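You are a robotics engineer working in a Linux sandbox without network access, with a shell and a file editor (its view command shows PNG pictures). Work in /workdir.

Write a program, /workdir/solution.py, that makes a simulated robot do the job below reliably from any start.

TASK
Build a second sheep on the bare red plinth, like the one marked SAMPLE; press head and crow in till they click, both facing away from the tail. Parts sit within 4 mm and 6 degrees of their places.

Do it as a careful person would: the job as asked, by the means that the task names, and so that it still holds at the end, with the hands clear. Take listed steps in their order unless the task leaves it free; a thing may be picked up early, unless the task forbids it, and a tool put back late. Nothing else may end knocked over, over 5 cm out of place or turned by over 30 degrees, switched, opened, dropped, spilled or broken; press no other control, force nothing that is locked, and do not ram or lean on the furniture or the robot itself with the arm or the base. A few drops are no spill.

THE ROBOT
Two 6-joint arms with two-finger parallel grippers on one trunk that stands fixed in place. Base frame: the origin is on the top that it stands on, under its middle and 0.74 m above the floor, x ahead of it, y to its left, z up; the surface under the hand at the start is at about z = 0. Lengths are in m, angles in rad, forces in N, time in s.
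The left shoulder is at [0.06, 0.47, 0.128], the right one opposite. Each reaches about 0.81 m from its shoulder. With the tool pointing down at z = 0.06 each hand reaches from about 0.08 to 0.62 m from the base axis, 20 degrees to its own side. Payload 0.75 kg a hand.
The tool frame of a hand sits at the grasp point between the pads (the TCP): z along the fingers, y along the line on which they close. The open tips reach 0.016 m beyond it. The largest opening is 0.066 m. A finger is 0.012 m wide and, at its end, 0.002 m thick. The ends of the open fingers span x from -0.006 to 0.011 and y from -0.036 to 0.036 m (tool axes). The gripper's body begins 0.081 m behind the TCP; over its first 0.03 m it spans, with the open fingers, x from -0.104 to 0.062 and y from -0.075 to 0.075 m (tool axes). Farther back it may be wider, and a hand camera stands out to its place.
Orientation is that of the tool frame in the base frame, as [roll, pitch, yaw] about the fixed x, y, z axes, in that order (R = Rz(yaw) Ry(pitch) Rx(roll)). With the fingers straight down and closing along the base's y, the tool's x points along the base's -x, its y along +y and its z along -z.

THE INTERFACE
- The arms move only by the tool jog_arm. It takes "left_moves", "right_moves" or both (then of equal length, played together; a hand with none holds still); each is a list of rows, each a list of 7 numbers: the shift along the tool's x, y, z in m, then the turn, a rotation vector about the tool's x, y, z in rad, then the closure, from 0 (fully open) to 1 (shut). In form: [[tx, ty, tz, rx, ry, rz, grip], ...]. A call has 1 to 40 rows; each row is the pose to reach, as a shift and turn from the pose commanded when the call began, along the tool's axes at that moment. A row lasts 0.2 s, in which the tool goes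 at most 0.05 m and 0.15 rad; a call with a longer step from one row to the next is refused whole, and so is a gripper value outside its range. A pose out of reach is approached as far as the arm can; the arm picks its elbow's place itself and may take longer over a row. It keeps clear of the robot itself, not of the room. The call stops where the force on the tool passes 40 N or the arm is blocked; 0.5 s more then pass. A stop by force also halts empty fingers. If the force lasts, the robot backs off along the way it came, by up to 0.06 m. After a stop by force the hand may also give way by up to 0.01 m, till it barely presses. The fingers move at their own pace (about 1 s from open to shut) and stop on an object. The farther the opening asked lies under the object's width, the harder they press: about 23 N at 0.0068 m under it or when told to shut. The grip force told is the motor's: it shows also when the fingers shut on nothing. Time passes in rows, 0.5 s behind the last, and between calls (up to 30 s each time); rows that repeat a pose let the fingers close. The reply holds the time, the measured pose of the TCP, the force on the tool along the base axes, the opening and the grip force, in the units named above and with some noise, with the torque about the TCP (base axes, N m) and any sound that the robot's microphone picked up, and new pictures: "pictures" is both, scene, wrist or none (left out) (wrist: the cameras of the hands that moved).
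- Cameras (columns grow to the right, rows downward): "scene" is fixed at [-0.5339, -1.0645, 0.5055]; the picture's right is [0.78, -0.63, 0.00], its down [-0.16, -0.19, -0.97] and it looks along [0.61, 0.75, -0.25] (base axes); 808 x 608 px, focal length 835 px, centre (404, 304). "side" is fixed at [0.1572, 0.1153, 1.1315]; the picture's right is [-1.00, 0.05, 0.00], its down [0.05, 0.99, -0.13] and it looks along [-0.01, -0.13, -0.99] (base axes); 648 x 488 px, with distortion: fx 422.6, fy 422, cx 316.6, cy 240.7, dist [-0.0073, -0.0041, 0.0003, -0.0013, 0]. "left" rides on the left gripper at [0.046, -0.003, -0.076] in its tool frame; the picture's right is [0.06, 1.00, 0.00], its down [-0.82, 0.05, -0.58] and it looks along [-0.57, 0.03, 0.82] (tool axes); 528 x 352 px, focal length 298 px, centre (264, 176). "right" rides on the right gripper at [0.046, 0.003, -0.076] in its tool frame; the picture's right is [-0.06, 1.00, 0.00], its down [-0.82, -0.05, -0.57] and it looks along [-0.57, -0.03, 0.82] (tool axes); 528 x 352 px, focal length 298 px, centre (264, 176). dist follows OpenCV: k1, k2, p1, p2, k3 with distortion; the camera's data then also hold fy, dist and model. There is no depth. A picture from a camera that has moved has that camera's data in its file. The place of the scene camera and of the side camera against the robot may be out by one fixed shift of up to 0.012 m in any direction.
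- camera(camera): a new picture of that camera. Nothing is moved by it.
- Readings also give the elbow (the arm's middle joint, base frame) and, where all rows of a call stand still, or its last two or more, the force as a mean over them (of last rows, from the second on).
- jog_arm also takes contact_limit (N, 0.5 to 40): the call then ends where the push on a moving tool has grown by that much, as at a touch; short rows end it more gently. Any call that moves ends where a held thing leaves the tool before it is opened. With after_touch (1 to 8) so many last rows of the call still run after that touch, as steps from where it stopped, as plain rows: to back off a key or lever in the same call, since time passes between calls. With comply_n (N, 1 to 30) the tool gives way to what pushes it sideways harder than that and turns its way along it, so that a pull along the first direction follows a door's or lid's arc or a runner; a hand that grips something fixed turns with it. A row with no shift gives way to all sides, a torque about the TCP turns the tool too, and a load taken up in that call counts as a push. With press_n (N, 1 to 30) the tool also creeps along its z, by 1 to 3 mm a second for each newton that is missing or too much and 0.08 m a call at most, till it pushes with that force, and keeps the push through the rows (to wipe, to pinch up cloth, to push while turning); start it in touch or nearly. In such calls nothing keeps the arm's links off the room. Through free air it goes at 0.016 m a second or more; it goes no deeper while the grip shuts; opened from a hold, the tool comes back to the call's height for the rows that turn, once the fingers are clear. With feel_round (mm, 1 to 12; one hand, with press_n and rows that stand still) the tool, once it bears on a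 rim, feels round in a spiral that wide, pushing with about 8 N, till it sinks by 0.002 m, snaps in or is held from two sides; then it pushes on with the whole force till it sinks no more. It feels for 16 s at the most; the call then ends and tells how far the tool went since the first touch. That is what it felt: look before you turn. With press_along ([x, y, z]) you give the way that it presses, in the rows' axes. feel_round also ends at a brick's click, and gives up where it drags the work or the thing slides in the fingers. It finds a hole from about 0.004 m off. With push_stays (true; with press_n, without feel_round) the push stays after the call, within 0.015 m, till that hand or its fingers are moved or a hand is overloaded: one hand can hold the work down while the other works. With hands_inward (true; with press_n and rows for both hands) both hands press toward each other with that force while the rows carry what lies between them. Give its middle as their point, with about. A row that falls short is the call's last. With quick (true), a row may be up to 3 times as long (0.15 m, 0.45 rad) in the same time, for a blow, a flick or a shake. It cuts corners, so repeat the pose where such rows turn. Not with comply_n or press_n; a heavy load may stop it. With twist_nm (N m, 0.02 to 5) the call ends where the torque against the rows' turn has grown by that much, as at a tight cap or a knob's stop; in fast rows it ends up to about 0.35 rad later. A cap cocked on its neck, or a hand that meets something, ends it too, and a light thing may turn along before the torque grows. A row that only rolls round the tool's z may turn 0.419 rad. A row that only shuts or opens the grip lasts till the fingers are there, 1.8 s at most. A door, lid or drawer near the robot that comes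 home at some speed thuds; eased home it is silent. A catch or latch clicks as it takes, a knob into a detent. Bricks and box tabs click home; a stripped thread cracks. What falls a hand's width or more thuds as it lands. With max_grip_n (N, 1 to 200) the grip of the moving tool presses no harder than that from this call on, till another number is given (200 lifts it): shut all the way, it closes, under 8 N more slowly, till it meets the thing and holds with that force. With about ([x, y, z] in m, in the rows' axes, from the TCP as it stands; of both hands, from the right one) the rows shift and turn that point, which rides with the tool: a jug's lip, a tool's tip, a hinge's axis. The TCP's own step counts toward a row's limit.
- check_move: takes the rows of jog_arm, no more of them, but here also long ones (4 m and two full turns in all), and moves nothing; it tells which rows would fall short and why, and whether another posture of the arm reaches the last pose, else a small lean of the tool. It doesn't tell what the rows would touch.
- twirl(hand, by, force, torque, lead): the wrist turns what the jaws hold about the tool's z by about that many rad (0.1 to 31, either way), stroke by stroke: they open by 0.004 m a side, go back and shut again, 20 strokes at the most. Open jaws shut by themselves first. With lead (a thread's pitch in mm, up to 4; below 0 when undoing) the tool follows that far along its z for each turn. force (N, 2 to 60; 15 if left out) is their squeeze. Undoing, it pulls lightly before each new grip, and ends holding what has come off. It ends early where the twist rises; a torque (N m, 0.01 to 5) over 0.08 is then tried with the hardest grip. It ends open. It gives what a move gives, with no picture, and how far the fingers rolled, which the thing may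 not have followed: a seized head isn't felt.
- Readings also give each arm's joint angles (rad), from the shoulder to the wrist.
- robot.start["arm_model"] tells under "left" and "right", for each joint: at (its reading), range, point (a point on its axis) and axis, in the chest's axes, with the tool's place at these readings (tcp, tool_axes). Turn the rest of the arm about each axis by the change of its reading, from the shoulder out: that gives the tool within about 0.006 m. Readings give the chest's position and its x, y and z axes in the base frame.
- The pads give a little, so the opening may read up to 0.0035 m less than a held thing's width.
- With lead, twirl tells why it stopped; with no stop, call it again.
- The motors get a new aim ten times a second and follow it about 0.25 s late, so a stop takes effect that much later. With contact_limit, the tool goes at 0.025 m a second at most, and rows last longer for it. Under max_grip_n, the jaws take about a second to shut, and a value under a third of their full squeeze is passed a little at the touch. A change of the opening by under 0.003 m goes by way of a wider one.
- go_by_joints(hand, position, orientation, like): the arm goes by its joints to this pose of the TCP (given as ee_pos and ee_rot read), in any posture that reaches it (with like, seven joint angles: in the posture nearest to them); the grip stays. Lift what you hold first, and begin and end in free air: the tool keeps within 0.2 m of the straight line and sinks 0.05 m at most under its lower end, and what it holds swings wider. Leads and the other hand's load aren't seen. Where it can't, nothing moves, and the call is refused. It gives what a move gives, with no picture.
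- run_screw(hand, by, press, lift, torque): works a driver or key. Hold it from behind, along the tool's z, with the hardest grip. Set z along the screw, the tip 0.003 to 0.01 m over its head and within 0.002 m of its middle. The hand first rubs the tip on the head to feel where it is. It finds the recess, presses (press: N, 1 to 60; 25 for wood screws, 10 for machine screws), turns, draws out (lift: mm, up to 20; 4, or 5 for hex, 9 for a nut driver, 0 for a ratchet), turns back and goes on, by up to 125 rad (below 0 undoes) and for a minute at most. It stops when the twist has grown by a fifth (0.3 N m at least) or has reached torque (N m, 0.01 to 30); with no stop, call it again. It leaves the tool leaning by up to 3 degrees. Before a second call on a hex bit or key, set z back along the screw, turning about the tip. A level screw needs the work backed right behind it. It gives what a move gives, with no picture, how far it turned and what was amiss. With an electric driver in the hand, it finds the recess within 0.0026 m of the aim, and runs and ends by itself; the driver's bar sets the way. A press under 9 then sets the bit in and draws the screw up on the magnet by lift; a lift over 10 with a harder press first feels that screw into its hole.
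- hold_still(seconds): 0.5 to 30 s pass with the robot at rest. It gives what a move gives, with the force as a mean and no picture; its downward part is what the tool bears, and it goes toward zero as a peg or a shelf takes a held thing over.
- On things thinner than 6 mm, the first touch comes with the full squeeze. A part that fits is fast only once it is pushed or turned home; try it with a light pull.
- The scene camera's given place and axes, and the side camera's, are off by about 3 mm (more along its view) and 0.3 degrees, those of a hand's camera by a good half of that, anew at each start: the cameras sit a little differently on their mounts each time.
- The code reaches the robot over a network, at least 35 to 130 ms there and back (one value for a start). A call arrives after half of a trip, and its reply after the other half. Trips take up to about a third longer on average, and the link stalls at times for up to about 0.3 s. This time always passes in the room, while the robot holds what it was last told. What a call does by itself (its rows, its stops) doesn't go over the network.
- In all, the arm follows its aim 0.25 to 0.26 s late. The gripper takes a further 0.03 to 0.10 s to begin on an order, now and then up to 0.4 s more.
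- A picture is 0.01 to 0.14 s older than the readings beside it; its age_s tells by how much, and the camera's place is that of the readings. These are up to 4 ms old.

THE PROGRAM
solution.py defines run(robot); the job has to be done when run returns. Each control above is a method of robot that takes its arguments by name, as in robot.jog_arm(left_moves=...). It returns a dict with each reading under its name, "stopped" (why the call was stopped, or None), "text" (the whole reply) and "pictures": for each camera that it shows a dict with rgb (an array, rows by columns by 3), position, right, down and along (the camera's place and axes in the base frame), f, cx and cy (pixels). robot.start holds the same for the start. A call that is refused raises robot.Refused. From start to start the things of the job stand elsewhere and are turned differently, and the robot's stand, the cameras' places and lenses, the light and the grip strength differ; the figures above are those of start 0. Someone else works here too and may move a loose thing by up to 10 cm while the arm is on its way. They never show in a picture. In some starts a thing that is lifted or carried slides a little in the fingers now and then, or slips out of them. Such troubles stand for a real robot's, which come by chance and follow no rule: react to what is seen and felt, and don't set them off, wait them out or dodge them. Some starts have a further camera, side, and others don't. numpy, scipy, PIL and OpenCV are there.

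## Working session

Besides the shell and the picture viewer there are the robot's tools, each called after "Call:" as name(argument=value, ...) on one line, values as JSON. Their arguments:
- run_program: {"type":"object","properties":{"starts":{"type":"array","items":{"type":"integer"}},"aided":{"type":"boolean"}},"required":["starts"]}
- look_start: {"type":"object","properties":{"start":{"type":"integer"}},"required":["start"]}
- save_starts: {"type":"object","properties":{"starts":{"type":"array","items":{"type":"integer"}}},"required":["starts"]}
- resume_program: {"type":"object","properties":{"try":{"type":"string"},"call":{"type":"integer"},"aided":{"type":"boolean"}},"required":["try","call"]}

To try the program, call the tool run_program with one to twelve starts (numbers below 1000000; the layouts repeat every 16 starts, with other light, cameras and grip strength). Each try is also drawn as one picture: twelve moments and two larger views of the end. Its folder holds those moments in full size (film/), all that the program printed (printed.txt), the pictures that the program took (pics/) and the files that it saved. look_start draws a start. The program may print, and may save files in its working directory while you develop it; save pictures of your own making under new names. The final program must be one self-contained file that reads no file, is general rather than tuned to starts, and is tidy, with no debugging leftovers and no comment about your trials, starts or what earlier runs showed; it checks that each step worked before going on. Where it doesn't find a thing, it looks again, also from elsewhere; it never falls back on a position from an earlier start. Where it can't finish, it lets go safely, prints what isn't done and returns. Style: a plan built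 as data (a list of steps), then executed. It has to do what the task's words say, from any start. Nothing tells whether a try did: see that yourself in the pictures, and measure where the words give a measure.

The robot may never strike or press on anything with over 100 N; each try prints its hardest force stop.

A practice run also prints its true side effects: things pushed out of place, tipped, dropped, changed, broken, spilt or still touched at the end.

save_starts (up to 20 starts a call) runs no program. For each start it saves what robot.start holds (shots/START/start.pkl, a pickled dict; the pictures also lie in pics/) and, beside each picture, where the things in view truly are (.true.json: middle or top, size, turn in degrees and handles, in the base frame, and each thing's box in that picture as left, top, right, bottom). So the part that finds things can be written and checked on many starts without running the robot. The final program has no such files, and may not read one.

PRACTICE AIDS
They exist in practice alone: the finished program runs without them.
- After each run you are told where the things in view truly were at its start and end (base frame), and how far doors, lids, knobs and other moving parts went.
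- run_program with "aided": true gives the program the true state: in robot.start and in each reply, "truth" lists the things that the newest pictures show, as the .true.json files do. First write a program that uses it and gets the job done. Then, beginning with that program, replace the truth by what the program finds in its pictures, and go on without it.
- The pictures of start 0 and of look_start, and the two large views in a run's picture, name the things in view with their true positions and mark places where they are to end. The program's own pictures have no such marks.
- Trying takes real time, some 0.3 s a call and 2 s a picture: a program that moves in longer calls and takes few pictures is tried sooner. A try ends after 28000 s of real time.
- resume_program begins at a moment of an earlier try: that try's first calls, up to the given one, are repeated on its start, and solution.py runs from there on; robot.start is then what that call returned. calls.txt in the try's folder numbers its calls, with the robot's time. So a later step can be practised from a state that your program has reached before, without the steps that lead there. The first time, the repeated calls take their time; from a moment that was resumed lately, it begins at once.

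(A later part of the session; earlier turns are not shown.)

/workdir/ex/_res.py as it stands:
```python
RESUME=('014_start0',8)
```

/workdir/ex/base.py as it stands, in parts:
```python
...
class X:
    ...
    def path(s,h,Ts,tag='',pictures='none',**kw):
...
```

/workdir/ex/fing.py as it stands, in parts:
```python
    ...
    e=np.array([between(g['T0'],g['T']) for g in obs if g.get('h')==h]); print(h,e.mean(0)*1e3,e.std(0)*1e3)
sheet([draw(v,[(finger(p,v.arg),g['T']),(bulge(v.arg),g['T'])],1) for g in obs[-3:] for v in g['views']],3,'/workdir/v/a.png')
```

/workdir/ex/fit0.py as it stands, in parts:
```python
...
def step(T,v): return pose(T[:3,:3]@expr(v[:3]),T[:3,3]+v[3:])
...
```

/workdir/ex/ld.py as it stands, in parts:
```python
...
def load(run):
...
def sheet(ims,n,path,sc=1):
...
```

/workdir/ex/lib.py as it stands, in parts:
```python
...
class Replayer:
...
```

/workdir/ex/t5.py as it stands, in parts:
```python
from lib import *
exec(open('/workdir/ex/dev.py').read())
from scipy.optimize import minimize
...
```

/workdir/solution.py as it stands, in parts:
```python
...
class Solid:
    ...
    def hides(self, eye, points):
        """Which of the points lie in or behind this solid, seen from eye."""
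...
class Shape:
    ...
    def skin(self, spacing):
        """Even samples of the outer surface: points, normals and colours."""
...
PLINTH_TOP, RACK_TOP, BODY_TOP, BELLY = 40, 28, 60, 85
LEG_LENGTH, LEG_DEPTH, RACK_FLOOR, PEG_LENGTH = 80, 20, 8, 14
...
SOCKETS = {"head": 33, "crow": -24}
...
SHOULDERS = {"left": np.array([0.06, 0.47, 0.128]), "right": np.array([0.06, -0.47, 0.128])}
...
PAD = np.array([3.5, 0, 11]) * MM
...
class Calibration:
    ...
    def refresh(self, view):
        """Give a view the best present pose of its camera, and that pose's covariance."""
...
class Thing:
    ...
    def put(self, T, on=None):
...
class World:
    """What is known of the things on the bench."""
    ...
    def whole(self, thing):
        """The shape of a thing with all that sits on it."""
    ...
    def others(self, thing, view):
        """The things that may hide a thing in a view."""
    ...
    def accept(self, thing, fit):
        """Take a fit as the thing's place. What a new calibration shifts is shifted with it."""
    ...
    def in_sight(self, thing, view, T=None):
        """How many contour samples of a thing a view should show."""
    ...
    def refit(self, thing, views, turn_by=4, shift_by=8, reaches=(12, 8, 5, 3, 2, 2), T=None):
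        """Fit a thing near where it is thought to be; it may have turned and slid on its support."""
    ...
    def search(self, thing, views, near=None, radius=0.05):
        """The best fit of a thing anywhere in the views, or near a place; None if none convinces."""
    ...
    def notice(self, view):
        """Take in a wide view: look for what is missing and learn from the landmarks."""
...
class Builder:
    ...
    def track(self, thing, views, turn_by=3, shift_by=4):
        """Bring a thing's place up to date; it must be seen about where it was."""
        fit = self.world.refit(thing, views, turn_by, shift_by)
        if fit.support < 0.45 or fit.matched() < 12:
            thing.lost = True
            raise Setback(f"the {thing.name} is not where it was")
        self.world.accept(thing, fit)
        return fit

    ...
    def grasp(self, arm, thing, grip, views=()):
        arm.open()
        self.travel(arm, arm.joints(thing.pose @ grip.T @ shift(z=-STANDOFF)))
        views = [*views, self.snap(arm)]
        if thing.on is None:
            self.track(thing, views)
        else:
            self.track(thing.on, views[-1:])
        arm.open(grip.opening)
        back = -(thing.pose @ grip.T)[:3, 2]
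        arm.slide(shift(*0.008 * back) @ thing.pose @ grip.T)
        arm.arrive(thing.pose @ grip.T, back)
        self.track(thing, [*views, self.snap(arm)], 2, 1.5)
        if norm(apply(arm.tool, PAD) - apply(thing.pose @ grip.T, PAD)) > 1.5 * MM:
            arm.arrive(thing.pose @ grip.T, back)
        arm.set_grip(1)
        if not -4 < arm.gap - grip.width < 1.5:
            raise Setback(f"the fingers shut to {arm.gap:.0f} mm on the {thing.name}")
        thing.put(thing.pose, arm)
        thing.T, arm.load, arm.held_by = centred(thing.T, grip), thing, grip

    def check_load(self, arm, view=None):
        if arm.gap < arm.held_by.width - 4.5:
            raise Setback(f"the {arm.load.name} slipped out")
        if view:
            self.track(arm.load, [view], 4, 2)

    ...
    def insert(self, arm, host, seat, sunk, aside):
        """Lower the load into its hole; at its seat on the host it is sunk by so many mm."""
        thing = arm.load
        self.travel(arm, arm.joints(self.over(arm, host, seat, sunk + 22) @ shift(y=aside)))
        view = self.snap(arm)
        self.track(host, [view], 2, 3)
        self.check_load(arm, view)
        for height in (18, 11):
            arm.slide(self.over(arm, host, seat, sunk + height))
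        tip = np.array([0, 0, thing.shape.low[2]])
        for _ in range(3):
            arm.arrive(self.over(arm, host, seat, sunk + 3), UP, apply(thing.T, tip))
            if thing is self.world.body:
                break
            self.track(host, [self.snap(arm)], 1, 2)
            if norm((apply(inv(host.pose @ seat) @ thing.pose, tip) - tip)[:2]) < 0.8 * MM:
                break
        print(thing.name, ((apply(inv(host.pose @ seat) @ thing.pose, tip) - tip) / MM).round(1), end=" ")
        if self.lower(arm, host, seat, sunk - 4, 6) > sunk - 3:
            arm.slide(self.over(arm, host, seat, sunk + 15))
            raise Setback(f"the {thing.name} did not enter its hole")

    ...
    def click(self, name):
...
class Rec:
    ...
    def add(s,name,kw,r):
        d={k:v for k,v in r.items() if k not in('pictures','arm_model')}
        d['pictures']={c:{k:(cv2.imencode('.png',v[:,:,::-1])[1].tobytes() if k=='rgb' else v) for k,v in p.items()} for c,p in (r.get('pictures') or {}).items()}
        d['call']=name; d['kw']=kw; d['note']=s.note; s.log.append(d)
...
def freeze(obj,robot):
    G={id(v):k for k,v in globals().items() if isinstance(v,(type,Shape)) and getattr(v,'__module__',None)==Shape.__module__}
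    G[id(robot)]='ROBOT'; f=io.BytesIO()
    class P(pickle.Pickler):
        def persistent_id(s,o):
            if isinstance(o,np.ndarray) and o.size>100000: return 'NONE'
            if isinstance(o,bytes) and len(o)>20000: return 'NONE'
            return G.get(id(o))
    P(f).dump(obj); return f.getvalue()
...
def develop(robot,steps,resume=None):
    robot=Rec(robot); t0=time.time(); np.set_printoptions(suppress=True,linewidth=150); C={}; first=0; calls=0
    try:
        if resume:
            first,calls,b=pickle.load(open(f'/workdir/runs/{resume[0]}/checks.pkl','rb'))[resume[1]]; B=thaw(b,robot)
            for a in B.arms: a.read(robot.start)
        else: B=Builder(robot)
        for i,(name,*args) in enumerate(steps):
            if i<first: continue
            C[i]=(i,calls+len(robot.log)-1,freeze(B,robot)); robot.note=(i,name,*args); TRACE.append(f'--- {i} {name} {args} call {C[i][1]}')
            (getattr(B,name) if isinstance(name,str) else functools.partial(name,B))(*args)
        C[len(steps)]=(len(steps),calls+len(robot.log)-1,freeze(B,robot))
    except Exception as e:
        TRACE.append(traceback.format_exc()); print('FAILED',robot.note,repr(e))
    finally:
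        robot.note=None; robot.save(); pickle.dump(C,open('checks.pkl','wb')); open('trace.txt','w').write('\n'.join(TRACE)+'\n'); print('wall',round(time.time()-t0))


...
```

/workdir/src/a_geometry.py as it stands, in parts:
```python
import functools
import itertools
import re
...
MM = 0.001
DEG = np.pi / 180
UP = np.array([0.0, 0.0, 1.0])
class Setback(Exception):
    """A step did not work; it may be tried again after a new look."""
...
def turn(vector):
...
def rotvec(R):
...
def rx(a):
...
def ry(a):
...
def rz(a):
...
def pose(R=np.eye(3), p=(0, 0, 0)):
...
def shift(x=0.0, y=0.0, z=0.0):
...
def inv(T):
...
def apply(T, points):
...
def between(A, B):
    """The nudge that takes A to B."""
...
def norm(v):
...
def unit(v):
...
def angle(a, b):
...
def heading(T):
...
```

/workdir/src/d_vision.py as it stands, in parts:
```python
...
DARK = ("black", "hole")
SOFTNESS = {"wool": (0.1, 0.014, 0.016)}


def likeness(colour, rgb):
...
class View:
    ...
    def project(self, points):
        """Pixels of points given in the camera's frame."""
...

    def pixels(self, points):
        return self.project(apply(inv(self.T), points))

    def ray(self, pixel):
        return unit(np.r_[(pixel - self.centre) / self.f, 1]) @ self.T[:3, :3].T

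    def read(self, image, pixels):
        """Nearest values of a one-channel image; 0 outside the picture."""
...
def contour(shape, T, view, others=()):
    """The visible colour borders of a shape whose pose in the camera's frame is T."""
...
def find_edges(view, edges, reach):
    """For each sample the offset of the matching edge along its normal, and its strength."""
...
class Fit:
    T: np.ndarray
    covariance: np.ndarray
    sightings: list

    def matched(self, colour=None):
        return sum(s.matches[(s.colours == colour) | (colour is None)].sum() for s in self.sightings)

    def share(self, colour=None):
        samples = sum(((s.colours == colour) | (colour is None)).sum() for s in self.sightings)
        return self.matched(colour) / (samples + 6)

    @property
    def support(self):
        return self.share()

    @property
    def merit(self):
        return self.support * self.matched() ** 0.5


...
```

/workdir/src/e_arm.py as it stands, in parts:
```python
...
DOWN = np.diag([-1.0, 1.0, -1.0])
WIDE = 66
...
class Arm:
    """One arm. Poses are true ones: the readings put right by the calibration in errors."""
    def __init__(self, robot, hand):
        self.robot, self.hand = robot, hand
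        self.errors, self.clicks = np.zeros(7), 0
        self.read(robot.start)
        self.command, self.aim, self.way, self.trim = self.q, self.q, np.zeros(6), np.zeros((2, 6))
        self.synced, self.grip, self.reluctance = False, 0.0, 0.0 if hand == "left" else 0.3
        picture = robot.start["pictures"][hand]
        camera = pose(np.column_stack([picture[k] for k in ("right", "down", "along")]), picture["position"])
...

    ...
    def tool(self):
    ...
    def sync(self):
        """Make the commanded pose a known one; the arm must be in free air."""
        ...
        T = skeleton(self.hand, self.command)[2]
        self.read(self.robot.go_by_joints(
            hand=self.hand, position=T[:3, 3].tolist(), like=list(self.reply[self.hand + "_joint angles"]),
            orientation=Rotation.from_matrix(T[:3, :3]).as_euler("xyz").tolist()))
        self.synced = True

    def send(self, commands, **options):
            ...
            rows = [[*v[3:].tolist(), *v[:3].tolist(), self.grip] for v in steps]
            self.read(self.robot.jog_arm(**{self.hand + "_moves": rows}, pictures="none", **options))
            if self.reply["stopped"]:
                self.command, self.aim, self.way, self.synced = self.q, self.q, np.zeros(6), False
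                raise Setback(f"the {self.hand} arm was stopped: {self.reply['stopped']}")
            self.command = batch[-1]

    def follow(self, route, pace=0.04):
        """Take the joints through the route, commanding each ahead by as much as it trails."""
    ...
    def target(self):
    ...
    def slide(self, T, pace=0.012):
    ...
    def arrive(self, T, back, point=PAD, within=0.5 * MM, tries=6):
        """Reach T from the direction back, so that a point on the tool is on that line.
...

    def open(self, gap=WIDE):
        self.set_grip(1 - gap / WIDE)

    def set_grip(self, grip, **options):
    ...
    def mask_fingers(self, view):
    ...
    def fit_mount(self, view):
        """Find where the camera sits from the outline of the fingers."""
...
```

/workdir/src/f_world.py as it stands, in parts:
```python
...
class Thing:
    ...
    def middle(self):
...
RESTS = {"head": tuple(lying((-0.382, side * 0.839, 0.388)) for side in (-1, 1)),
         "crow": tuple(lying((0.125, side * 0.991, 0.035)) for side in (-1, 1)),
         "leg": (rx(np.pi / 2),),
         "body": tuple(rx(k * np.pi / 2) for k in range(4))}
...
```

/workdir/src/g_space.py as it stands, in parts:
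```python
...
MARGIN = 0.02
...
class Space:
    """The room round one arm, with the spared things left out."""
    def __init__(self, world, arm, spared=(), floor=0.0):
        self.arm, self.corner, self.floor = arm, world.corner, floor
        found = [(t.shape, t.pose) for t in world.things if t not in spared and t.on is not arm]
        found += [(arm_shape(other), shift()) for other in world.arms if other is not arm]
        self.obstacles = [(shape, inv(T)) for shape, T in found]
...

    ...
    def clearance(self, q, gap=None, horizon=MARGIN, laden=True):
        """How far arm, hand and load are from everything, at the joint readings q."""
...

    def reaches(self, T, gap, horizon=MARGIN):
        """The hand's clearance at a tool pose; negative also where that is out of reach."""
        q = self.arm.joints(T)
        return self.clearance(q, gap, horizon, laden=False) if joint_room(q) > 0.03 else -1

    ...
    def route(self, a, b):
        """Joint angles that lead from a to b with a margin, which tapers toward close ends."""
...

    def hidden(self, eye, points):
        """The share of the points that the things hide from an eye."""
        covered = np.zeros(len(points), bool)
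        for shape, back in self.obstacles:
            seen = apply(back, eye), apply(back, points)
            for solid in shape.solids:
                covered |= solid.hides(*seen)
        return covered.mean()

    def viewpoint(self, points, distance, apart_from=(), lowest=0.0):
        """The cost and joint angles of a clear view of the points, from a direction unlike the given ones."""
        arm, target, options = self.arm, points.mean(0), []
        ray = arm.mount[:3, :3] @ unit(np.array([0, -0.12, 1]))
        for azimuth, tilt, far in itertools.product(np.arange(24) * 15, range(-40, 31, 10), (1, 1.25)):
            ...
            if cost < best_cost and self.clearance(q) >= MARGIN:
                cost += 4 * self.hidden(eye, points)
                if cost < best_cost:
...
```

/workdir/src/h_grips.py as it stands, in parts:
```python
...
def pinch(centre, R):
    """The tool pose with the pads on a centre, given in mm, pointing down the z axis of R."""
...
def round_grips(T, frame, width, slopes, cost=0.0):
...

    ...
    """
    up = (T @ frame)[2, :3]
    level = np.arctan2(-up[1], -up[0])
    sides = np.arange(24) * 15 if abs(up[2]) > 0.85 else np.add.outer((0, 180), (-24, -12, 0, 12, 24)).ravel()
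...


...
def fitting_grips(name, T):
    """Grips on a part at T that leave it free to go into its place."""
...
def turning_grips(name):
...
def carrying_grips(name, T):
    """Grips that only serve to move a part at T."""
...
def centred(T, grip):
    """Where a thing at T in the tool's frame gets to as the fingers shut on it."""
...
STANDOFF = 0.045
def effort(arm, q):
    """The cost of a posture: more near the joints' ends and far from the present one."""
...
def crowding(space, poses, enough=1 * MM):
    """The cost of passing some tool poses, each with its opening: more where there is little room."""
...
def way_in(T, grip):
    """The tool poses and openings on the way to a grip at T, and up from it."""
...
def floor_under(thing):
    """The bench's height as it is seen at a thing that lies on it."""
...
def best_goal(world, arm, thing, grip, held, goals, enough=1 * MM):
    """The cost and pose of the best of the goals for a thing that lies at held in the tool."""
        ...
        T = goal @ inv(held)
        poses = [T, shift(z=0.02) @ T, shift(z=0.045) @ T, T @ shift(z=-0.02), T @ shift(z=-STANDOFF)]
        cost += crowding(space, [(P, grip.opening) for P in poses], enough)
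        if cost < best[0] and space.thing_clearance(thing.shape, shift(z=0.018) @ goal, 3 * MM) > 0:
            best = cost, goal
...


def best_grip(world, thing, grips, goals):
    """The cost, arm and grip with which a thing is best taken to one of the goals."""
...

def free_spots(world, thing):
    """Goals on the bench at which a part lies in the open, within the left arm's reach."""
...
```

```bash
cd /workdir; sed -i 's/level = np.arctan2(-up\[1\], -up\[0\])/level = np.arctan2(up[1], up[0])/' src/h_grips.py
cat > src/i_builder.py <<'E'


# ------------------------------------------------------------------ skills

SURVEY = {"left": [(0.30, 0.30), (0.48, 0.22), (0.42, 0.0), (0.17, 0.05), (0.30, -0.12)],
          "right": [(0.32, -0.28), (0.44, -0.17), (0.17, -0.14)]}
SEARCH = list(itertools.product((0.14, 0.33, 0.52), (-0.28, -0.1, 0.08, 0.26, 0.42)))
PARKING = {"left": pose(DOWN, (0.33, 0.41, 0.32)), "right": pose(DOWN, (0.33, -0.47, 0.32))}
SAFE_HEIGHT = 0.265


@dataclass(frozen=True)
class Joint:
    """How a kind of part goes into its place; lengths are in mm."""
    sunk: float     # the length of the overlap of pin and hole
    proud: float    # how far over its seat the part stays until it clicks
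    room: float     # the height over its seat at which the fingers must still be free
    aside: float    # how far aside it waits, so that the camera sees past it
    top: tuple      # where to press it


JOINTS = {"leg": Joint(LEG_DEPTH, 0, 0, 14, (0, 0, LEG_LENGTH)),
          "body": Joint(15, 0, 0, 75, (4, 0, BODY_TOP)),
          "head": Joint(PEG_LENGTH, 5.5, 6, 0, (0, 0, 48)),
          "crow": Joint(PEG_LENGTH, 5.5, 8, 0, (-0.5, 0, 39.2))}
PROBES = [(0, 0), (0, 0), (1.5, 0), (-1.5, 0), (0, 1.5), (0, -1.5), (3, 0), (-3, 0)]


class Builder:
    def __init__(self, robot):
        self.left, self.right = self.arms = [Arm(robot, "left"), Arm(robot, "right")]
        self.world = World(self.arms)
        self.active, self.lifted, self.clear, self.misses = None, False, False, Counter()

    # ---- moving

    def travel(self, arm, q):
        if self.active not in (None, arm):
            self.park(self.active)
        self.active, self.clear = arm, False
        arm.follow(Space(self.world, arm).route(arm.aim, q))

    def park(self, arm):
        arm.follow(Space(self.world, arm).route(arm.aim, arm.joints(PARKING[arm.hand])))

    def lift_arms(self):
        for arm in (self.right, self.left):
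            arm.sync()
            arm.open()
            T, shoulder = arm.tool, SHOULDERS[arm.hand]
            if arm is self.right and T[1, 3] > -0.2:
                T[:2, 3] = shoulder[:2] + 0.42 * unit(T[:2, 3] - shoulder[:2])
            T[2, 3] = max(T[2, 3], 0.31)
            arm.slide(T, 0.04)
        self.right.follow([self.right.joints(PARKING["right"])])
        self.lifted = True

    def clear_hands(self):
        for arm in self.arms:
            self.park(arm)
        self.active, self.clear = None, True

    # ---- looking

    def snap(self, arm):
        view = arm.snap()
        if arm.grey is None:
            arm.grey = view.grey
        if arm.mount_support < 0.7 and view.gap > 60 and arm.load is None:
            arm.fit_mount(view)
        arm.mask_fingers(view)
        self.world.calibration.refresh(view)
        return view

    def look(self, points, distance, arms=None, spared=(), **options):
        """A view of some points by the hand that gets the best one; None if no hand gets any."""
        choices = []
        for arm in arms or self.arms:
            cost, q = Space(self.world, arm).viewpoint(np.array(points, float), distance, spared, **options)
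            choices.append((cost + 2 * (arm.load is not None) + 0.5 * (arm is not self.active), q, arm))
        _, q, arm = min(choices, key=lambda choice: choice[0])
        if q is None:
            return None
        self.travel(arm, q)
        view = self.snap(arm)
        self.world.notice(view)
        return view

    def spot(self, thing, view):
        """Search a view for a thing whose place is not known."""
        fit = view and self.world.search(thing, [view])
        if fit:
            self.world.accept(thing, fit)
        return bool(fit)

    def survey(self):
        for arm in self.arms:
            for x, y in SURVEY[arm.hand]:
                missing = [thing for thing in self.world.loose if thing.T is None]
                if arm is self.left or missing:
                    view = self.look([(x, y, 0)], 0.4, [arm], lowest=SAFE_HEIGHT)
                    for thing in missing:
                        self.spot(thing, view)
        for thing in self.world.loose:
            if thing.T is None:
                self.locate(thing)

    def locate(self, thing):
        """Look for a thing: first from two sides where it was, then all over the bench."""
        places, lines = list(SEARCH), []
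        if thing.T is not None:
            last = thing.middle[:2]
            places = [last, last] + sorted(places, key=lambda place: norm(place - last))
        known = all(t.T is not None and not t.lost for t in (self.world.sample, self.world.lantern, self.world.plinth))
        for place in places:
            view = self.look([(*place, 0.01)], 0.33 if known else 0.4, spared=[thing], apart_from=lines[-1:],
                             lowest=0.15 if known else SAFE_HEIGHT)
            if self.spot(thing, view):
                return
            lines += [view.line] if view else []
        raise Setback(f"the {thing.name} can't be found")

    def inspect(self, thing):
        """Look closely from two sides at a small thing that lies about."""
        world, views = self.world, []
        points = apply(thing.pose, thing.shape.skin(0.008)[0])
        for _ in range(2):
            view = self.look(points, 0.17 + thing.shape.radius / 2, [views[0].arm] if views else None, [thing],
                             apart_from=[view.line for view in views])
            views += [view] if view else []
        fit = world.search(thing, views, thing.middle, 0.07) if views else None
        if fit is None or fit.support < 0.6:
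            thing.lost = True
            raise Setback(f"the {thing.name} is not where it was")
        world.accept(thing, fit)
        return views

    def track(self, thing, views, degrees=3, millimetres=4):
        """Bring a thing's place up to date; if the last view should show it, it must be about where it was."""
        if self.world.in_sight(thing, views[-1]) < 20:
            return
        fit = self.world.refit(thing, views, degrees, millimetres, starts=8)
        if fit.support < 0.5:
            while thing.home:
                thing = thing.on
            thing.lost = True
            raise Setback(f"the {thing.name} is not where it was")
        self.world.accept(thing, fit)

    def examine(self, arm, thing):
        """See how a part sits on its host. One that needs no click is home if it lies in its seat."""
        view = self.snap(arm)
        self.track(thing.host, [view])
        self.track(thing, [view], 6, 3)
        misfit = thing.misfit
        if norm(misfit[:2, 3]) > 5 * MM or misfit[2, 3] > (JOINTS[thing.name].sunk - 2) * MM:
            raise Setback(f"the {thing.name} is not in its hole")
        if not JOINTS[thing.name].proud and misfit[2, 3] < 2.5 * MM and angle(misfit[:3, 2], UP) < 5 * DEG:
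            thing.T, thing.home = thing.seat, True

    # ---- handling

    def grasp(self, arm, thing, grip, views=()):
        arm.open()
        arm.held_by = grip
        self.travel(arm, arm.joints(thing.pose @ grip.T @ shift(z=-STANDOFF)))
        view = self.snap(arm)
        if thing.on is None:
            self.track(thing, [*views, view])
        else:
            self.track(thing.on, [view])
        T = thing.pose @ grip.T
        if crowding(Space(self.world, arm, floor=floor_under(thing)), way_in(T, grip), -0.5 * MM) == np.inf:
            raise Setback(f"no room for the fingers at the {thing.name}")
        arm.open(grip.opening)
        arm.slide(T @ shift(z=-0.008))
        arm.arrive(T, -T[:3, 2])
        self.track(thing, [self.snap(arm)], 3, 1.5)
        if norm(apply(arm.tool, PAD) - apply(thing.pose @ grip.T, PAD)) > 1.5 * MM:
            arm.arrive(thing.pose @ grip.T, -T[:3, 2])
        arm.set_grip(1)
        if not -4 < arm.gap - grip.width < 1.5:
            raise Setback(f"the fingers shut to {arm.gap:.0f} mm on the {thing.name}")
        thing.put(thing.pose, arm)
        thing.T, arm.load = centred(thing.T, grip), thing

    def pick_up(self, arm, thing, grip, views=()):
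        self.grasp(arm, thing, grip, views)
        arm.slide(shift(z=0.04) @ arm.target)
        self.check_load(arm, self.snap(arm), 7)

    def check_load(self, arm, view, degrees=4):
        if not arm.holds:
            raise Setback(f"the {arm.load.name} slipped out")
        self.track(arm.load, [view], degrees, 2.5)

    def over(self, arm, place, height):
        """The tool pose that holds the load so many mm over a place."""
        return shift(*place[:3, 2] * height * MM) @ place @ inv(arm.load.T)

    def lower(self, arm, T, goal, give):
        """Lower the tool to goal mm over the pose T, or till the arm yields by give mm; tells where it got."""
        def height(tool):
            return (tool[2, 3] - T[2, 3]) / MM

        while height(arm.tool) > goal + 0.5 and height(arm.target) > height(arm.tool) - give + 0.5:
            arm.slide(shift(z=max(height(arm.tool) - give, min(goal, height(arm.target) - 1.5)) * MM) @ T, 0.004)
        return height(arm.tool)

    def release(self, arm, host):
        """Take the pressure off, let go and draw back."""
        arm.slide(shift(z=arm.tool[2, 3] - arm.target[2, 3]) @ arm.target, 0.004)
        thing, arm.load = arm.load, None
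        thing.put(thing.pose, host)
        arm.open(arm.held_by.opening)
        arm.slide(arm.target @ shift(z=-STANDOFF))
        arm.open()

    def put_down(self, arm):
        """Lay the load on a free spot of the bench."""
        thing = arm.load
        goal = best_goal(self.world, arm, thing, arm.held_by, thing.T, free_spots(self.world, thing), -1 * MM)[1]
        if goal is None:
            raise Setback(f"no place to put the {thing.name} down")
        self.travel(arm, arm.joints(shift(z=0.04) @ goal @ inv(thing.T)))
        self.check_load(arm, self.snap(arm))
        T = goal @ inv(thing.T)
        arm.slide(shift(z=0.006) @ T)
        self.lower(arm, T, -6, 3)
        self.release(arm, None)
        thing.rests = RESTS[thing.name]

    def seats(self, thing):
        """The goals for a part on its host: a round pin goes in at any turn."""
        turns = {"leg": [(a, 0) for a in range(0, 360, 15)], "body": [(0, 0), (180, 0)]}.get(
            thing.name, [(a, 0.15 * (a != 0) + abs(a) / 450) for a in range(-165, 166, 15)])
        lifted = thing.host.pose @ thing.seat @ shift(z=JOINTS[thing.name].room * MM)
        return [(lifted @ pose(rz(a * DEG)), cost) for a, cost in turns]

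    def fetch(self, thing):
        """Take a part so that it can go into its place; if it lies badly for that, move it first."""
        world = self.world
        views = self.inspect(thing) if thing.rests and thing.on is None else []
        if thing.name == "leg" and thing.pose[2, 2] < -0.1:
            thing.put(thing.pose @ pose(rx(np.pi), UP * LEG_LENGTH * MM))
        _, arm, grip = best_grip(world, thing, list(fitting_grips(thing.name, thing.pose)), self.seats(thing))
        if arm:
            self.pick_up(arm, thing, grip, views)
            return arm
        _, arm, grip = best_grip(world, thing, list(carrying_grips(thing.name, thing.pose)), free_spots(world, thing))
        if arm is None:
            raise Setback(f"no grip on the {thing.name}")
        self.pick_up(arm, thing, grip, views)
        self.put_down(arm)
        return None

    def fit(self, thing):
        """Put a part into its place, short of any click."""
        world, joint, host = self.world, JOINTS[thing.name], thing.host
        arm = thing.on if isinstance(thing.on, Arm) else self.fetch(thing)
        if arm is None:
            return
        goal = best_goal(world, arm, thing, arm.held_by, thing.T, self.seats(thing), -1.5 * MM)[1]
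        if goal is None:
            self.put_down(arm)
            return
        seat = inv(host.pose) @ goal @ shift(z=-joint.room * MM)
        for height, seen in ((75, world.plinth), (22, host))[thing is world.body:]:
            spots = [self.over(arm, host.pose @ seat, joint.sunk + height) @ shift(y=side * joint.aside * MM)
                     for side in (1, -1)]
            space = Space(world, arm)
            self.travel(arm, arm.joints(max(spots, key=lambda T: space.reaches(T, arm.gap, 8 * MM, laden=True))))
            view = self.snap(arm)
            self.track(seen, [view], 3, 6 if seen is world.plinth else 3)
            self.check_load(arm, view)
        self.thread(arm, seat)
        if thing is world.body:
            thing.seat = seat
        self.release(arm, host)
        if thing is world.body:
            arm.slide(arm.target @ shift(z=-0.06), 0.03)
        self.examine(arm, thing)

    def thread(self, arm, seat):
        """Line the load up over its hole and lower it in."""
        thing, joint, host = arm.load, JOINTS[arm.load.name], arm.load.host
        probe = np.array(PROBES[self.misses[thing] % len(PROBES)]) * MM
        seat, tip = seat @ shift(*probe), UP * thing.shape.low[2]
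        for height in (18, 11):
            arm.slide(self.over(arm, host.pose @ seat, joint.sunk + height))
        for _ in range(3):
            arm.arrive(self.over(arm, host.pose @ seat, joint.sunk + 3), UP, apply(thing.T, tip))
            view = self.snap(arm)
            self.check_load(arm, view, 2)
            if thing is not self.world.body:
                self.track(host, [view], 1, 2)
            if norm((apply(inv(host.pose @ seat) @ thing.pose, tip) - tip)[:2]) < 0.8 * MM:
                break
        T = self.over(arm, host.pose @ seat, 0)
        if self.lower(arm, T, joint.sunk - 5, 6) > joint.sunk - 3.5:
            self.misses[thing] += 1
            raise Setback(f"the {thing.name} did not enter its hole")
        self.lower(arm, T, joint.proud - 2, 7 if thing is self.world.body else 5)

    def face(self, thing):
        """Turn head or crow in its socket to face away from the tail, or a part of the way."""
        world, yaw, options = self.world, heading(thing.misfit), []
        spaces = {arm: (Space(world, arm), Space(world, arm, [thing])) for arm in self.arms}
        for grip, arm, share in itertools.product(turning_grips(thing.name), self.arms, (1, 0.5)):
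            arc = [thing.pose @ pose(rz(-yaw * share * t)) @ grip.T for t in np.linspace(0, 1, 7)]
            joints = np.array([arm.joints(T) for T in arc])
            if np.abs(np.diff(joints, axis=0)).max() < 1:
                cost = grip.cost + arm.reluctance + 4 * (1 - share) + max(effort(arm, q) for q in joints)
                options.append((cost, arm, grip, arc, yaw * (1 - share)))
        for cost, arm, grip, arc, goal in sorted(options, key=lambda option: option[0]):
            passed = [(T, grip.opening) for T in arc + [arc[-1] @ shift(z=-STANDOFF)]]
            if cost + crowding(spaces[arm][0], way_in(arc[0], grip)) + crowding(spaces[arm][1], passed) < np.inf:
                break
        else:
            raise Setback(f"no way to turn the {thing.name}")
        self.grasp(arm, thing, grip)
        self.check_load(arm, self.snap(arm), 3)
        seat, yaw, height = thing.host.pose @ thing.seat, heading(thing.misfit), thing.misfit[2, 3] / MM
        arm.follow([arm.joints(self.over(arm, seat @ pose(rz(a)), height))
                    for a in np.linspace(yaw, goal, int(abs(yaw - goal) / 0.1) + 2)], 0.004)
        self.release(arm, thing.host)
        self.examine(arm, thing)

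    def press(self, thing):
        """Press a part home with the fingertips."""
        world, joint, options = self.world, JOINTS[thing.name], []
        for arm, a, slope in itertools.product(self.arms, range(0, 360, 90), (0, 10, -10)):
            if thing is not world.crow or a % 180:
                tips = pinch(np.add(joint.top, (0, 0, 5.4)), rz(a * DEG) @ ry(slope * DEG))
                T = shift(z=0.005) @ thing.pose @ tips
                cost = arm.reluctance + abs(slope) / 10 + effort(arm, arm.joints(T))
                options.append((cost + crowding(Space(world, arm), [(T, 4), (shift(z=0.03) @ T, WIDE)]), arm, tips))
        cost, arm, tips = min(options, key=lambda option: option[0])
        if cost == np.inf:
            raise Setback(f"no way to press the {thing.name}")
        self.travel(arm, arm.joints(shift(z=0.035) @ thing.pose @ tips))
        self.examine(arm, thing)
        if thing.home or joint.proud and not faces_ahead(thing):
            return
        T, clicks, drift = thing.pose @ tips, arm.clicks, np.zeros(3)
        arm.open(4)
        arm.slide(shift(z=0.012) @ T)
        arm.arrive(shift(z=0.004) @ T, UP)
        most = min(arm.force[2] + (30 if joint.proud else 15), 35)
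        for depth in np.arange(0, 46, 2) * MM:
            arm.slide(shift(*drift - depth * UP) @ T, 0.004)
            drift[:2] -= 0.8 * (apply(arm.tool, PAD) - apply(T, PAD))[:2]
            if arm.clicks > clicks or arm.force[2] > most:
                break
        clicked = joint.proud and arm.clicks > clicks
        if clicked:
            thing.T, thing.home = thing.seat @ pose(rz(heading(thing.misfit))), True
        arm.slide(shift(z=0.035) @ T)
        arm.open()
        if not clicked:
            self.examine(arm, thing)
        if not thing.home:
            raise Setback(f"the {thing.name} did not go home")

    def recover(self):
        """After a setback: draw back into free air, and look again for whatever is lost."""
        arm, world = self.active, self.world
        if arm is None:
            return
        if arm.load and not arm.holds:
            thing, arm.load = arm.load, None
            thing.put(shift(z=-thing.bottom) @ thing.pose)
            thing.lost = True
        if Space(world, arm).clearance(arm.q) < 0.012 or not arm.synced:
            if arm.load:
                arm.slide(shift(z=0.035) @ arm.tool)
            else:
                arm.open(max(arm.gap, arm.held_by.opening if arm.held_by and arm.gap > 6 else 0))
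                arm.slide(arm.tool @ shift(z=-0.035))
        if not arm.synced:
            arm.sync()
        if arm.load is None:
            arm.open()
        for thing in world.loose + world.legs:
            if thing.lost and thing is arm.load:
                thing.lost = False
                self.track(thing, [self.snap(arm)], 15, 6)
            elif thing.lost:
                if thing.host:
                    thing.put(thing.pose)
                    thing.rests, thing.lost = RESTS[thing.name], True
                self.locate(thing)

    def give_up(self):
        """Put down what is held and clear the hands, as far as that can be done."""
        for arm in self.arms:
            with contextlib.suppress(Setback):
                if arm.load:
                    self.put_down(arm)
        with contextlib.suppress(Setback):
            self.clear_hands()


def faces_ahead(thing):
    return thing.home or abs(heading(thing.misfit)) < 2.5 * DEG
E
cat > src/j_plan.py <<'E'


# -------------------------------------------------------------------- plan

ATTEMPTS = 8


@dataclass(frozen=True)
class Step:
    text: str
    act: object
    done: object


def plan_for(builder):
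    world = builder.world

    def steps_for(part, name):
        yield Step(f"put {name} in place", lambda: builder.fit(part), lambda: part.on is part.host)
        if part.name in SOCKETS:
            yield Step(f"turn {name} away from the tail", lambda: builder.face(part), lambda: faces_ahead(part))
        yield Step(f"press {name} home", lambda: builder.press(part), lambda: part.home)

    names = ["leg 1", "leg 2", "leg 3", "leg 4", "the body", "the head", "the crow"]
    return [Step("lift the arms", builder.lift_arms, lambda: builder.lifted),
            Step("find the things", builder.survey, lambda: all(thing.T is not None for thing in world.loose)),
            *[step for part, name in zip(world.parts, names) for step in steps_for(part, name)],
            Step("clear the hands", builder.clear_hands, lambda: builder.clear)]


def execute(builder, plan):
    """Work on the first step that isn't done, till all are done or one has used up its attempts."""
    attempts, upset = Counter(), False
    while step := next((step for step in plan if not step.done()), None):
        attempts[step] += 1
        if attempts[step] > ATTEMPTS:
            builder.give_up()
            print("Not done:", "; ".join(s.text for s in plan[plan.index(step):-1] or [step]))
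            return
        try:
            if upset:
                builder.recover()
                attempts[step] -= 1
            else:
                step.act()
            upset = False
        except Setback as setback:
            print(f"{step.text}: {setback}")
            upset = True
    print("The second sheep is built.")


def run(robot):
    builder = Builder(robot)
    execute(builder, plan_for(builder))
E
python - <<'E'
p='/workdir/src/g_space.py'; s=open(p).read()
s=s.replace('''        found = [(t.shape, t.pose) for t in world.things if t not in spared and t.on is not arm]
''','''        self.things = [t for t in world.things if t not in spared and t.on is not arm]
        found = [(thing.shape, thing.pose) for thing in self.things]
''')
s=s.replace("def reaches(self, T, gap, horizon=MARGIN):","def reaches(self, T, gap, horizon=MARGIN, laden=False):").replace("horizon, laden=False) if joint_room","horizon, laden) if joint_room")
s=s.replace('''    def hidden(self, eye, points):
        """The share of the points that the things hide from an eye."""
        covered = np.zeros(len(points), bool)
        for shape, back in self.obstacles:
            seen = apply(back, eye), apply(back, points)
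            for solid in shape.solids:
                covered |= solid.hides(*seen)
''','''    def hidden(self, eye, points, spared):
        """The share of the points that the things, but for the spared ones, hide from an eye."""
        covered = np.zeros(len(points), bool)
        for thing, (shape, back) in itertools.zip_longest(self.things, self.obstacles):
            seen = apply(back, eye), apply(back, points)
            for solid in () if thing in spared else shape.solids:
                covered |= solid.hides(*seen)
''')
s=s.replace("def viewpoint(self, points, distance, apart_from=(), lowest=0.0):","def viewpoint(self, points, distance, spared=(), apart_from=(), lowest=0.0):").replace("self.hidden(eye, points)","self.hidden(eye, points, spared)")
s=s.replace("ray = arm.mount[:3, :3] @ unit(np.array([0, -0.12, 1]))","ray = arm.mount[:3, :3] @ GAZE")
open(p,'w').write(s)
p='/workdir/src/d_vision.py'; s=open(p).read()
s=s.replace('''    def pixels(self, points):
        return self.project(apply(inv(self.T), points))

    def ray(self, pixel):
        return unit(np.r_[(pixel - self.centre) / self.f, 1]) @ self.T[:3, :3].T
''','''    @property
    def line(self):
        return self.T[:3, :3] @ GAZE
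''')
s=s.replace('''SOFTNESS = {"wool": (0.1, 0.014, 0.016)}
''','''SOFTNESS = {"wool": (0.1, 0.014, 0.016)}
GAZE = unit(np.array([0, -0.12, 1]))
''')
open(p,'w').write(s)
p='/workdir/src/e_arm.py'; s=open(p).read()
s=s.replace('''    def open(self, gap=WIDE):''','''    @property
    def holds(self):
        return self.gap > self.held_by.width * 0.6 - 1.5

    def open(self, gap=WIDE):''')
s=s.replace('''        self.read(self.robot.go_by_joints(
            hand=self.hand, position=T[:3, 3].tolist(), like=list(self.reply[self.hand + "_joint angles"]),
            orientation=Rotation.from_matrix(T[:3, :3]).as_euler("xyz").tolist()))
        self.synced = True
''','''        self.call("go_by_joints", hand=self.hand, position=T[:3, 3].tolist(),
                  orientation=Rotation.from_matrix(T[:3, :3]).as_euler("xyz").tolist(),
                  like=list(self.reply[self.hand + "_joint angles"]))
        self.synced = True

    def call(self, control, **arguments):
        try:
            self.read(getattr(self.robot, control)(**arguments))
        except self.robot.Refused as refusal:
            raise Setback(f"the {self.hand} arm refused a move: {refusal}") from refusal
        if self.reply["stopped"]:
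            self.command, self.aim, self.way, self.synced = self.q, self.q, np.zeros(6), False
            raise Setback(f"the {self.hand} arm was stopped: {self.reply['stopped']}")
''')
s=s.replace('''            self.read(self.robot.jog_arm(**{self.hand + "_moves": rows}, pictures="none", **options))
            if self.reply["stopped"]:
                self.command, self.aim, self.way, self.synced = self.q, self.q, np.zeros(6), False
                raise Setback(f"the {self.hand} arm was stopped: {self.reply['stopped']}")
''','''            self.call("jog_arm", **{self.hand + "_moves": rows}, pictures="none", **options)
''')
open(p,'w').write(s)
p='/workdir/src/a_geometry.py'; s=open(p).read()
s=s.replace("import functools\n","import contextlib\nimport functools\n")
open(p,'w').write(s)
E
cat > ex/dev.py <<'E'
import pickle,time,io,os,traceback,builtins
class Rec:
    def __init__(s,robot):
        s._r=robot; s.Refused=robot.Refused; s.start=robot.start; s.log=[]; s.note=None; s.add('start',{},robot.start)
    def add(s,name,kw,r):
        d={k:v for k,v in r.items() if k not in('pictures','arm_model')}
        d['pictures']={c:{k:(cv2.imencode('.png',v[:,:,::-1])[1].tobytes() if k=='rgb' else v) for k,v in p.items()} for c,p in (r.get('pictures') or {}).items()}
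        d['call']=name; d['kw']=kw; d['note']=s.note; s.log.append(d)
    def __getattr__(s,name):
        def f(**kw):
            r=getattr(s._r,name)(**kw); s.add(name,kw,r)
            for l in r['text'].split('\n'):
                if l.startswith('heard'): note(l)
            return r
        return f
    def save(s): pickle.dump(s.log,open('log.pkl','wb'))
def freeze(obj,robot):
    G={id(v):k for k,v in globals().items() if isinstance(v,(type,Shape)) and getattr(v,'__module__',None)==Shape.__module__}
    G[id(robot)]='ROBOT'; f=io.BytesIO()
    class P(pickle.Pickler):
        def persistent_id(s,o):
            if isinstance(o,np.ndarray) and o.size>100000: return 'NONE'
            if isinstance(o,bytes) and len(o)>20000: return 'NONE'
            return G.get(id(o))
    P(f).dump(obj); return f.getvalue()
def thaw(b,robot):
    class U(pickle.Unpickler):
        def persistent_load(s,k): return None if k=='NONE' else robot if k=='ROBOT' else globals()[k]
    return U(io.BytesIO(b)).load()
TRACE=[]; DEV={}
def note(t): TRACE.append(f"c{len(DEV['robot'].log)-1} {t}")
def fmt(T): return f"{(T[:3,3]/MM).round(1)}{np.degrees(rotvec(T[:3,:3])).round(1)}"
def wrap_(owner,name,after):
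    g=owner[name] if isinstance(owner,dict) else getattr(owner,name)
    def f(*a,**k):
        t=time.process_time(); r=g(*a,**k); DEV['dt']=time.process_time()-t; after(r,*a,**k); return r
    owner.__setitem__(name,f) if isinstance(owner,dict) else setattr(owner,name,f)
def _refit(f,W,thing,views,*a,starts=1,**k):
    if starts>1:
        d=between(thing.pose,f.sightings[-1].view.T@f.sightings[-1].T)
        note(f"{thing.name}{'*' if isinstance(thing.on,Arm) else ''} s={f.support:.2f}/{f.matched():.0f} m={f.share(thing.mark):.2f} {np.degrees(d[:3]).round(1)} {(d[3:]/MM).round(1)}")
wrap_(World,'refit',_refit)
wrap_(World,'search',lambda f,W,t,views,*a,**k: note(f"search {t.name} "+(f"s={f.support:.2f}/{f.matched():.0f} m={f.share(t.mark):.2f} at {(apply(f.T,t.shape.middle)/MM).round()} tilt {np.degrees(angle(f.T[:3,2],UP)):.0f}" if f else '-')) if f or a else None)
wrap_(Builder,'examine',lambda r,B,arm,t: note(f"sits {t.name} {fmt(t.misfit)} home={t.home}"))
wrap_(Builder,'lower',lambda r,B,arm,T,goal,give: note(f"lower goal {goal} got {r:.1f} F{arm.force.round()}"))
wrap_(Builder,'grasp',lambda r,B,arm,t,g,*a: note(f"grasped {t.name} gap {arm.gap:.1f}"))
wrap_(globals(),'best_grip',lambda r,W,t,*a: note(f"grip {t.name} {DEV['dt']:.1f}s "+(f"{r[1].hand} cost {r[0]:.2f} w{r[2].width}/{r[2].opening} at {(apply(r[2].T,PAD)/MM).round()} slope {np.degrees(angle(-r[2].T[:3,2],UP)):.0f} tilt {np.degrees(angle(-(t.pose@r[2].T)[:3,2],UP)):.0f}" if r[1] else 'NONE')))
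def print(*a,**k):
    if DEV.get('robot'): note('PRINT '+' '.join(map(str,a)))
    builtins.print(*a,**k)
def run(robot):
    robot=DEV['robot']=Rec(robot); t0=time.time(); np.set_printoptions(suppress=True,linewidth=150); C={}; calls=0
    try:
        if RESUME:
            calls,kind,b=pickle.load(open(f'/workdir/runs/{RESUME[0]}/checks.pkl','rb'))[RESUME[1]]; B=thaw(b,robot)
            for a in B.arms: a.reply=robot.start
        else: B=Builder(robot)
        def mark(text):
            C[len(C)]=(calls+len(robot.log)-1,text,freeze(B,robot)); note(f'--- {len(C)-1} {text} (call {calls+len(robot.log)-1})')
        def marked(text,f):
            def g():
                mark(text)
                if STOP and STOP in text: raise SystemExit
                f()
            return g
        rec=Builder.recover
        def recover(B): mark('recover'); rec(B)
        if RESUME and kind=='recover': rec(B)
        Builder.recover=recover
        execute(B,[replace(s,act=marked(s.text,s.act)) for s in plan_for(B)]); mark('end')
    except SystemExit: pass
    except Exception as e:
        TRACE.append(traceback.format_exc()); print('FAILED',repr(e)[:200])
    finally:
        robot.save(); pickle.dump(C,open('checks.pkl','wb')); open('trace.txt','w').write('\n'.join(TRACE)+'\n'); builtins.print('wall',round(time.time()-t0))
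E
cat > mk.sh <<'E'
#!/bin/bash
# [STOP=text] mk.sh [RUN CHECK]: builds a development solution.py, resuming at a checkpoint if given
cd /workdir
if [ -n "$1" ]; then echo "RESUME=('$1',$2)" > ex/_res.py; python -c "
import pickle; print('resume at call',pickle.load(open('runs/$1/checks.pkl','rb'))[$2][:2])"; else echo "RESUME=None" > ex/_res.py; fi
echo "STOP='$STOP'" >> ex/_res.py
python build.py ex/dev.py ex/_res.py
E
cat > ex/rp.py <<'E'
# rp.py RUN first_call last_call [max pictures]: replays a run with the present code and draws the fits between the calls
from lib import *
import io,contextlib,os
if os.path.exists('/workdir/v/a.png'): os.remove('/workdir/v/a.png')
exec(open('/workdir/ex/dev.py').read())
run_,lo,hi=sys.argv[1],int(sys.argv[2]),int(sys.argv[3]); R=DEV['robot']=Replayer(load(run_)); ims=[]; last={}
def sheet_of(v):
    if id(v) not in last:
        last[id(v)]=len(ims); im=(255*np.clip(v.rgb*.6,0,1)**.7).astype(np.uint8)[:,:,::-1].copy(); ims.append(im); KEEP.append(v)
        cv2.putText(im,f'c{R.i}',(3,345),0,.5,(255,255,0),1)
    return ims[last[id(v)]]
def show(W,thing,f):
    if not lo<=R.i<=hi: return
    for s in f.sightings:
        v=s.view
        if s is not f.sightings[-1] and (id(v) not in last or (id(v),thing.name) in last): continue
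        im=sheet_of(v); last[id(v),thing.name]=1; e=contour(W.whole(thing),s.T,v,[(o,inv(v.T)@P) for o,P in W.others(thing,v)])
        if len(e.points):
            o,w=find_edges(v,e,2)
            for u,a,b in zip(e.pixels,o,w): cv2.circle(im,tuple(np.rint(u*8).astype(int)),6,(0,255,0) if b>.3 and abs(a)<1.3 else (0,0,255),-1,cv2.LINE_AA,3)
KEEP=[]; _a=World.accept; _tr=Builder.track
def acc(W,t,f): show(W,t,f); _a(W,t,f)
World.accept=acc
def tr(B,t,views,*a,**k):
    try: return _tr(B,t,views,*a,**k)
    except Setback: show(B.world,t,B.world.refit(t,views,*(a or (3,4)))); raise
Builder.track=tr
def _sn(v,B,arm):
    if R.i>hi: raise SystemExit
    if lo<=R.i: sheet_of(v)
wrap_(Builder,'snap',_sn)
C=pickle.load(open(f'/workdir/runs/{run_}/checks.pkl','rb')); base=C[0][0]
k=max(i for i in C if C[i][0]-base<=lo)
B=thaw(C[k][2],R); R.i=C[k][0]-base; R.arms=B.arms; R.last=B.left.reply
try:
    with contextlib.redirect_stdout(io.StringIO()):
        if C[k][1]=='recover': B.recover()
        execute(B,plan_for(B))
except SystemExit: pass
except Exception as e: traceback.print_exc(limit=-3)
DEV['robot']=None
print('\n'.join(t for t in TRACE if lo<=int(t.split()[0][1:])<=hi))
n=int(sys.argv[4]) if len(sys.argv)>4 else 9
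if ims: sheet(ims[-n:],min(3,len(ims[-n:])),'/workdir/v/a.png')
E
./mk.sh
```

```text
1926 lines
```

```bash
cd /workdir; python - <<'E'
p='/workdir/src/i_builder.py'; s=open(p).read()
s=s.replace('''            while thing.home:
                thing = thing.on
            thing.lost = True
''','''            while thing.home and thing.on is thing.host:
                thing = thing.on
            thing.lost = True
''')
s=s.replace('''(JOINTS[thing.name].sunk - 2) * MM:
''','''(JOINTS[thing.name].sunk - 2) * MM:
            thing.lost = True
''')
open(p,'w').write(s)
p='/workdir/src/h_grips.py'; s=open(p).read()
s=s.replace("shift(z=0.045) @ T, T @ shift(z=-0.02)","shift(z=0.045) @ T, shift(z=0.09) @ T, T @ shift(z=-0.02)").replace("shift(z=0.018) @ goal","shift(z=0.022) @ goal")
open(p,'w').write(s)
E
cat > ex/smoke.py <<'E'
from lib import *
exec(open('/workdir/ex/dev.py').read())
R=DEV['robot']=Replayer(load(sys.argv[1])); B=Builder(R)
try: execute(B,plan_for(B))
except SystemExit: pass
except Exception: traceback.print_exc(limit=-4)
builtins.print('\n'.join(TRACE[:60]))
E
export OMP_NUM_THREADS=1; time python ex/smoke.py 013_start0 2>&1 | cut -c1-170 | tail -70
```

```text
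put leg 1 in place: the leg is not in its hole
put leg 1 in place: the leg is not where it was
put leg 1 in place: the leg is not where it was
put leg 1 in place: the leg is not where it was
put leg 1 in place: the leg is not where it was
c9 search rack s=0.79/89 m=0.85 at [225. 336.  14.] tilt 0
c9 search plinth s=0.91/127 m=0.84 at [341. 176.  20.] tilt 0
c9 search body s=0.90/87 m=0.71 at [400. 379.  30.] tilt 0
c11 search rack s=0.75/54 m=0.78 at [224. 331.  14.] tilt 0
c11 search sample s=0.87/160 m=0.81 at [534. 136.  97.] tilt 0
c15 search block s=0.88/63 m=0.50 at [260. -19.  12.] tilt 0
c17 search lantern s=0.92/89 m=0.92 at [ 261. -247.  115.] tilt 0
c17 search crow s=0.73/51 m=0.78 at [151.  70.   9.] tilt 88
c22 search head s=0.86/47 m=0.84 at [102. -95.  11.] tilt 68
c26 rack s=0.90/265 m=0.91 [0.1 0.1 0.2] [-1.3  0.3  1.7]
c34 grasped leg gap 8.6
c41 plinth s=0.84/86 m=0.58 [ 0.1 -0.   0.1] [ 0.2 -0.5  1.3]
c55 plinth s=0.84/111 m=0.41 [ 0. -0.  0.] [-0.1  0.3 -0.2]
c58 plinth s=0.86/56 m=0.00 [-0.  0.  0.] [ 0.2 -0.8  0.1]
c67 plinth s=0.72/73 m=0.44 [ 0. -0. -0.] [0.1 0.5 0.1]
c67 lower goal 15 got -7.3 F[ 2. -1.  4.]
c67 lower goal -2 got -7.3 F[ 2. -1.  4.]
c73 plinth s=0.63/64 m=0.29 [-0.  0.  0.] [-0.1 -0.1  0.2]
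c86 search leg s=0.51/33 m=0.51 at [472. 220.  45.] tilt 171
c89 search rack -
c89 search block -
c93 search rack -
c93 search leg -
c99 search leg s=0.52/43 m=0.52 at [338. 236.  57.] tilt 69
c118 search block -
c118 search leg s=0.50/75 m=0.50 at [338. 235.  44.] tilt 136
c135 search plinth -
c135 search leg s=0.85/35 m=0.85 at [293. 160.  78.] tilt 2
c150 search block -
c153 search leg -
c164 search plinth -
c164 search body -
c166 search plinth -
c166 search block -
c184 search plinth -
c184 search leg s=0.46/35 m=0.46 at [315. 229.  65.] tilt 101
c188 search leg -
c203 search lantern -
real	0m38.723s
user	0m38.278s
sys	0m0.294s
```

```bash
cd /workdir; grep -v lower runs/013_start0/trace.txt | head -24; ls runs/013_start0/pics | head -20
```

```text
--- 0 lift_arms [] call 0
--- 1 survey [] call 7
--- 2 stand_leg [0] call 22
c26 rack s=0.91/267 m=0.91 [-0.   0.1  0.3] [-0.9 -1.5  2.3]
c31 leg s=0.88/75 m=0.88 [-0.  -0.1 -0.1] [-0.3 -0.1 -0.6]
c35 plinth s=0.91/91 m=0.76 [-0.  0. -0.] [-0.2  0.   0.5]
c35 leg s=0.88/43 m=0.88 [ 0.4 -0.3 -0. ] [ 0.3  0.3 -0.2]
c41 plinth s=0.88/84 m=0.66 [-0. -0. -0.] [-0.1  0.   0.2]
c55 plinth s=0.88/134 m=0.44 [-0.   0.1 -0.1] [ 0.1  0.4 -0. ]
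--- 3 stand_leg [1] call 55
c58 rack s=0.88/143 m=0.86 [ 0.1 -0.  -0. ] [-0.1  0.3 -0.1]
c62 leg s=0.87/74 m=0.87 [-0.  -0.1  0.1] [ 0.  -0.4 -0.4]
c67 plinth s=0.85/94 m=0.54 [ 0.  -0.1  0.1] [ 0.1 -0.3 -0.1]
c67 leg s=0.88/46 m=0.88 [ 1.1 -0.5  0.1] [ 0.7  1.1 -0. ]
c73 plinth s=0.78/85 m=0.38 [0.  0.1 0.1] [ 0.1 -0.3  0.1]
c86 plinth s=0.82/127 m=0.00 [-0.  -0.  -0.1] [-0.   0.5 -0.1]
--- 4 stand_leg [2] call 86
c89 rack s=0.82/158 m=0.86 [-0.1 -0.  -0. ] [-0.  -0.4  0.4]
c93 leg s=0.88/75 m=0.88 [ 0.1 -0.  -0. ] [-0.5  0.3 -0.4]
c99 plinth s=0.86/137 m=0.60 [-0. -0.  0.] [-0.1 -0.2  0.4]
c99 leg s=0.88/43 m=0.88 [ 0.4 -0.   0. ] [-0.   0.4 -0.5]
c104 plinth s=0.89/131 m=0.55 [ 0.1 -0.1 -0. ] [-0.2 -0.2 -0.1]
c118 plinth s=0.89/224 m=0.54 [-0.1  0.1 -0. ] [0.3 0.2 0.1]
--- 5 stand_leg [3] call 118
000_left.json
000_left.png
000_right.json
000_right.png
000_scene.json
000_scene.png
000_side.json
000_side.png
011_left.json
011_left.png
013_left.json
013_left.png
016_left.json
016_left.png
018_left.json
018_left.png
021_left.json
021_left.png
025_right.json
025_right.png
```

```bash
cd /workdir; ./mk.sh
```

```text
1927 lines
```

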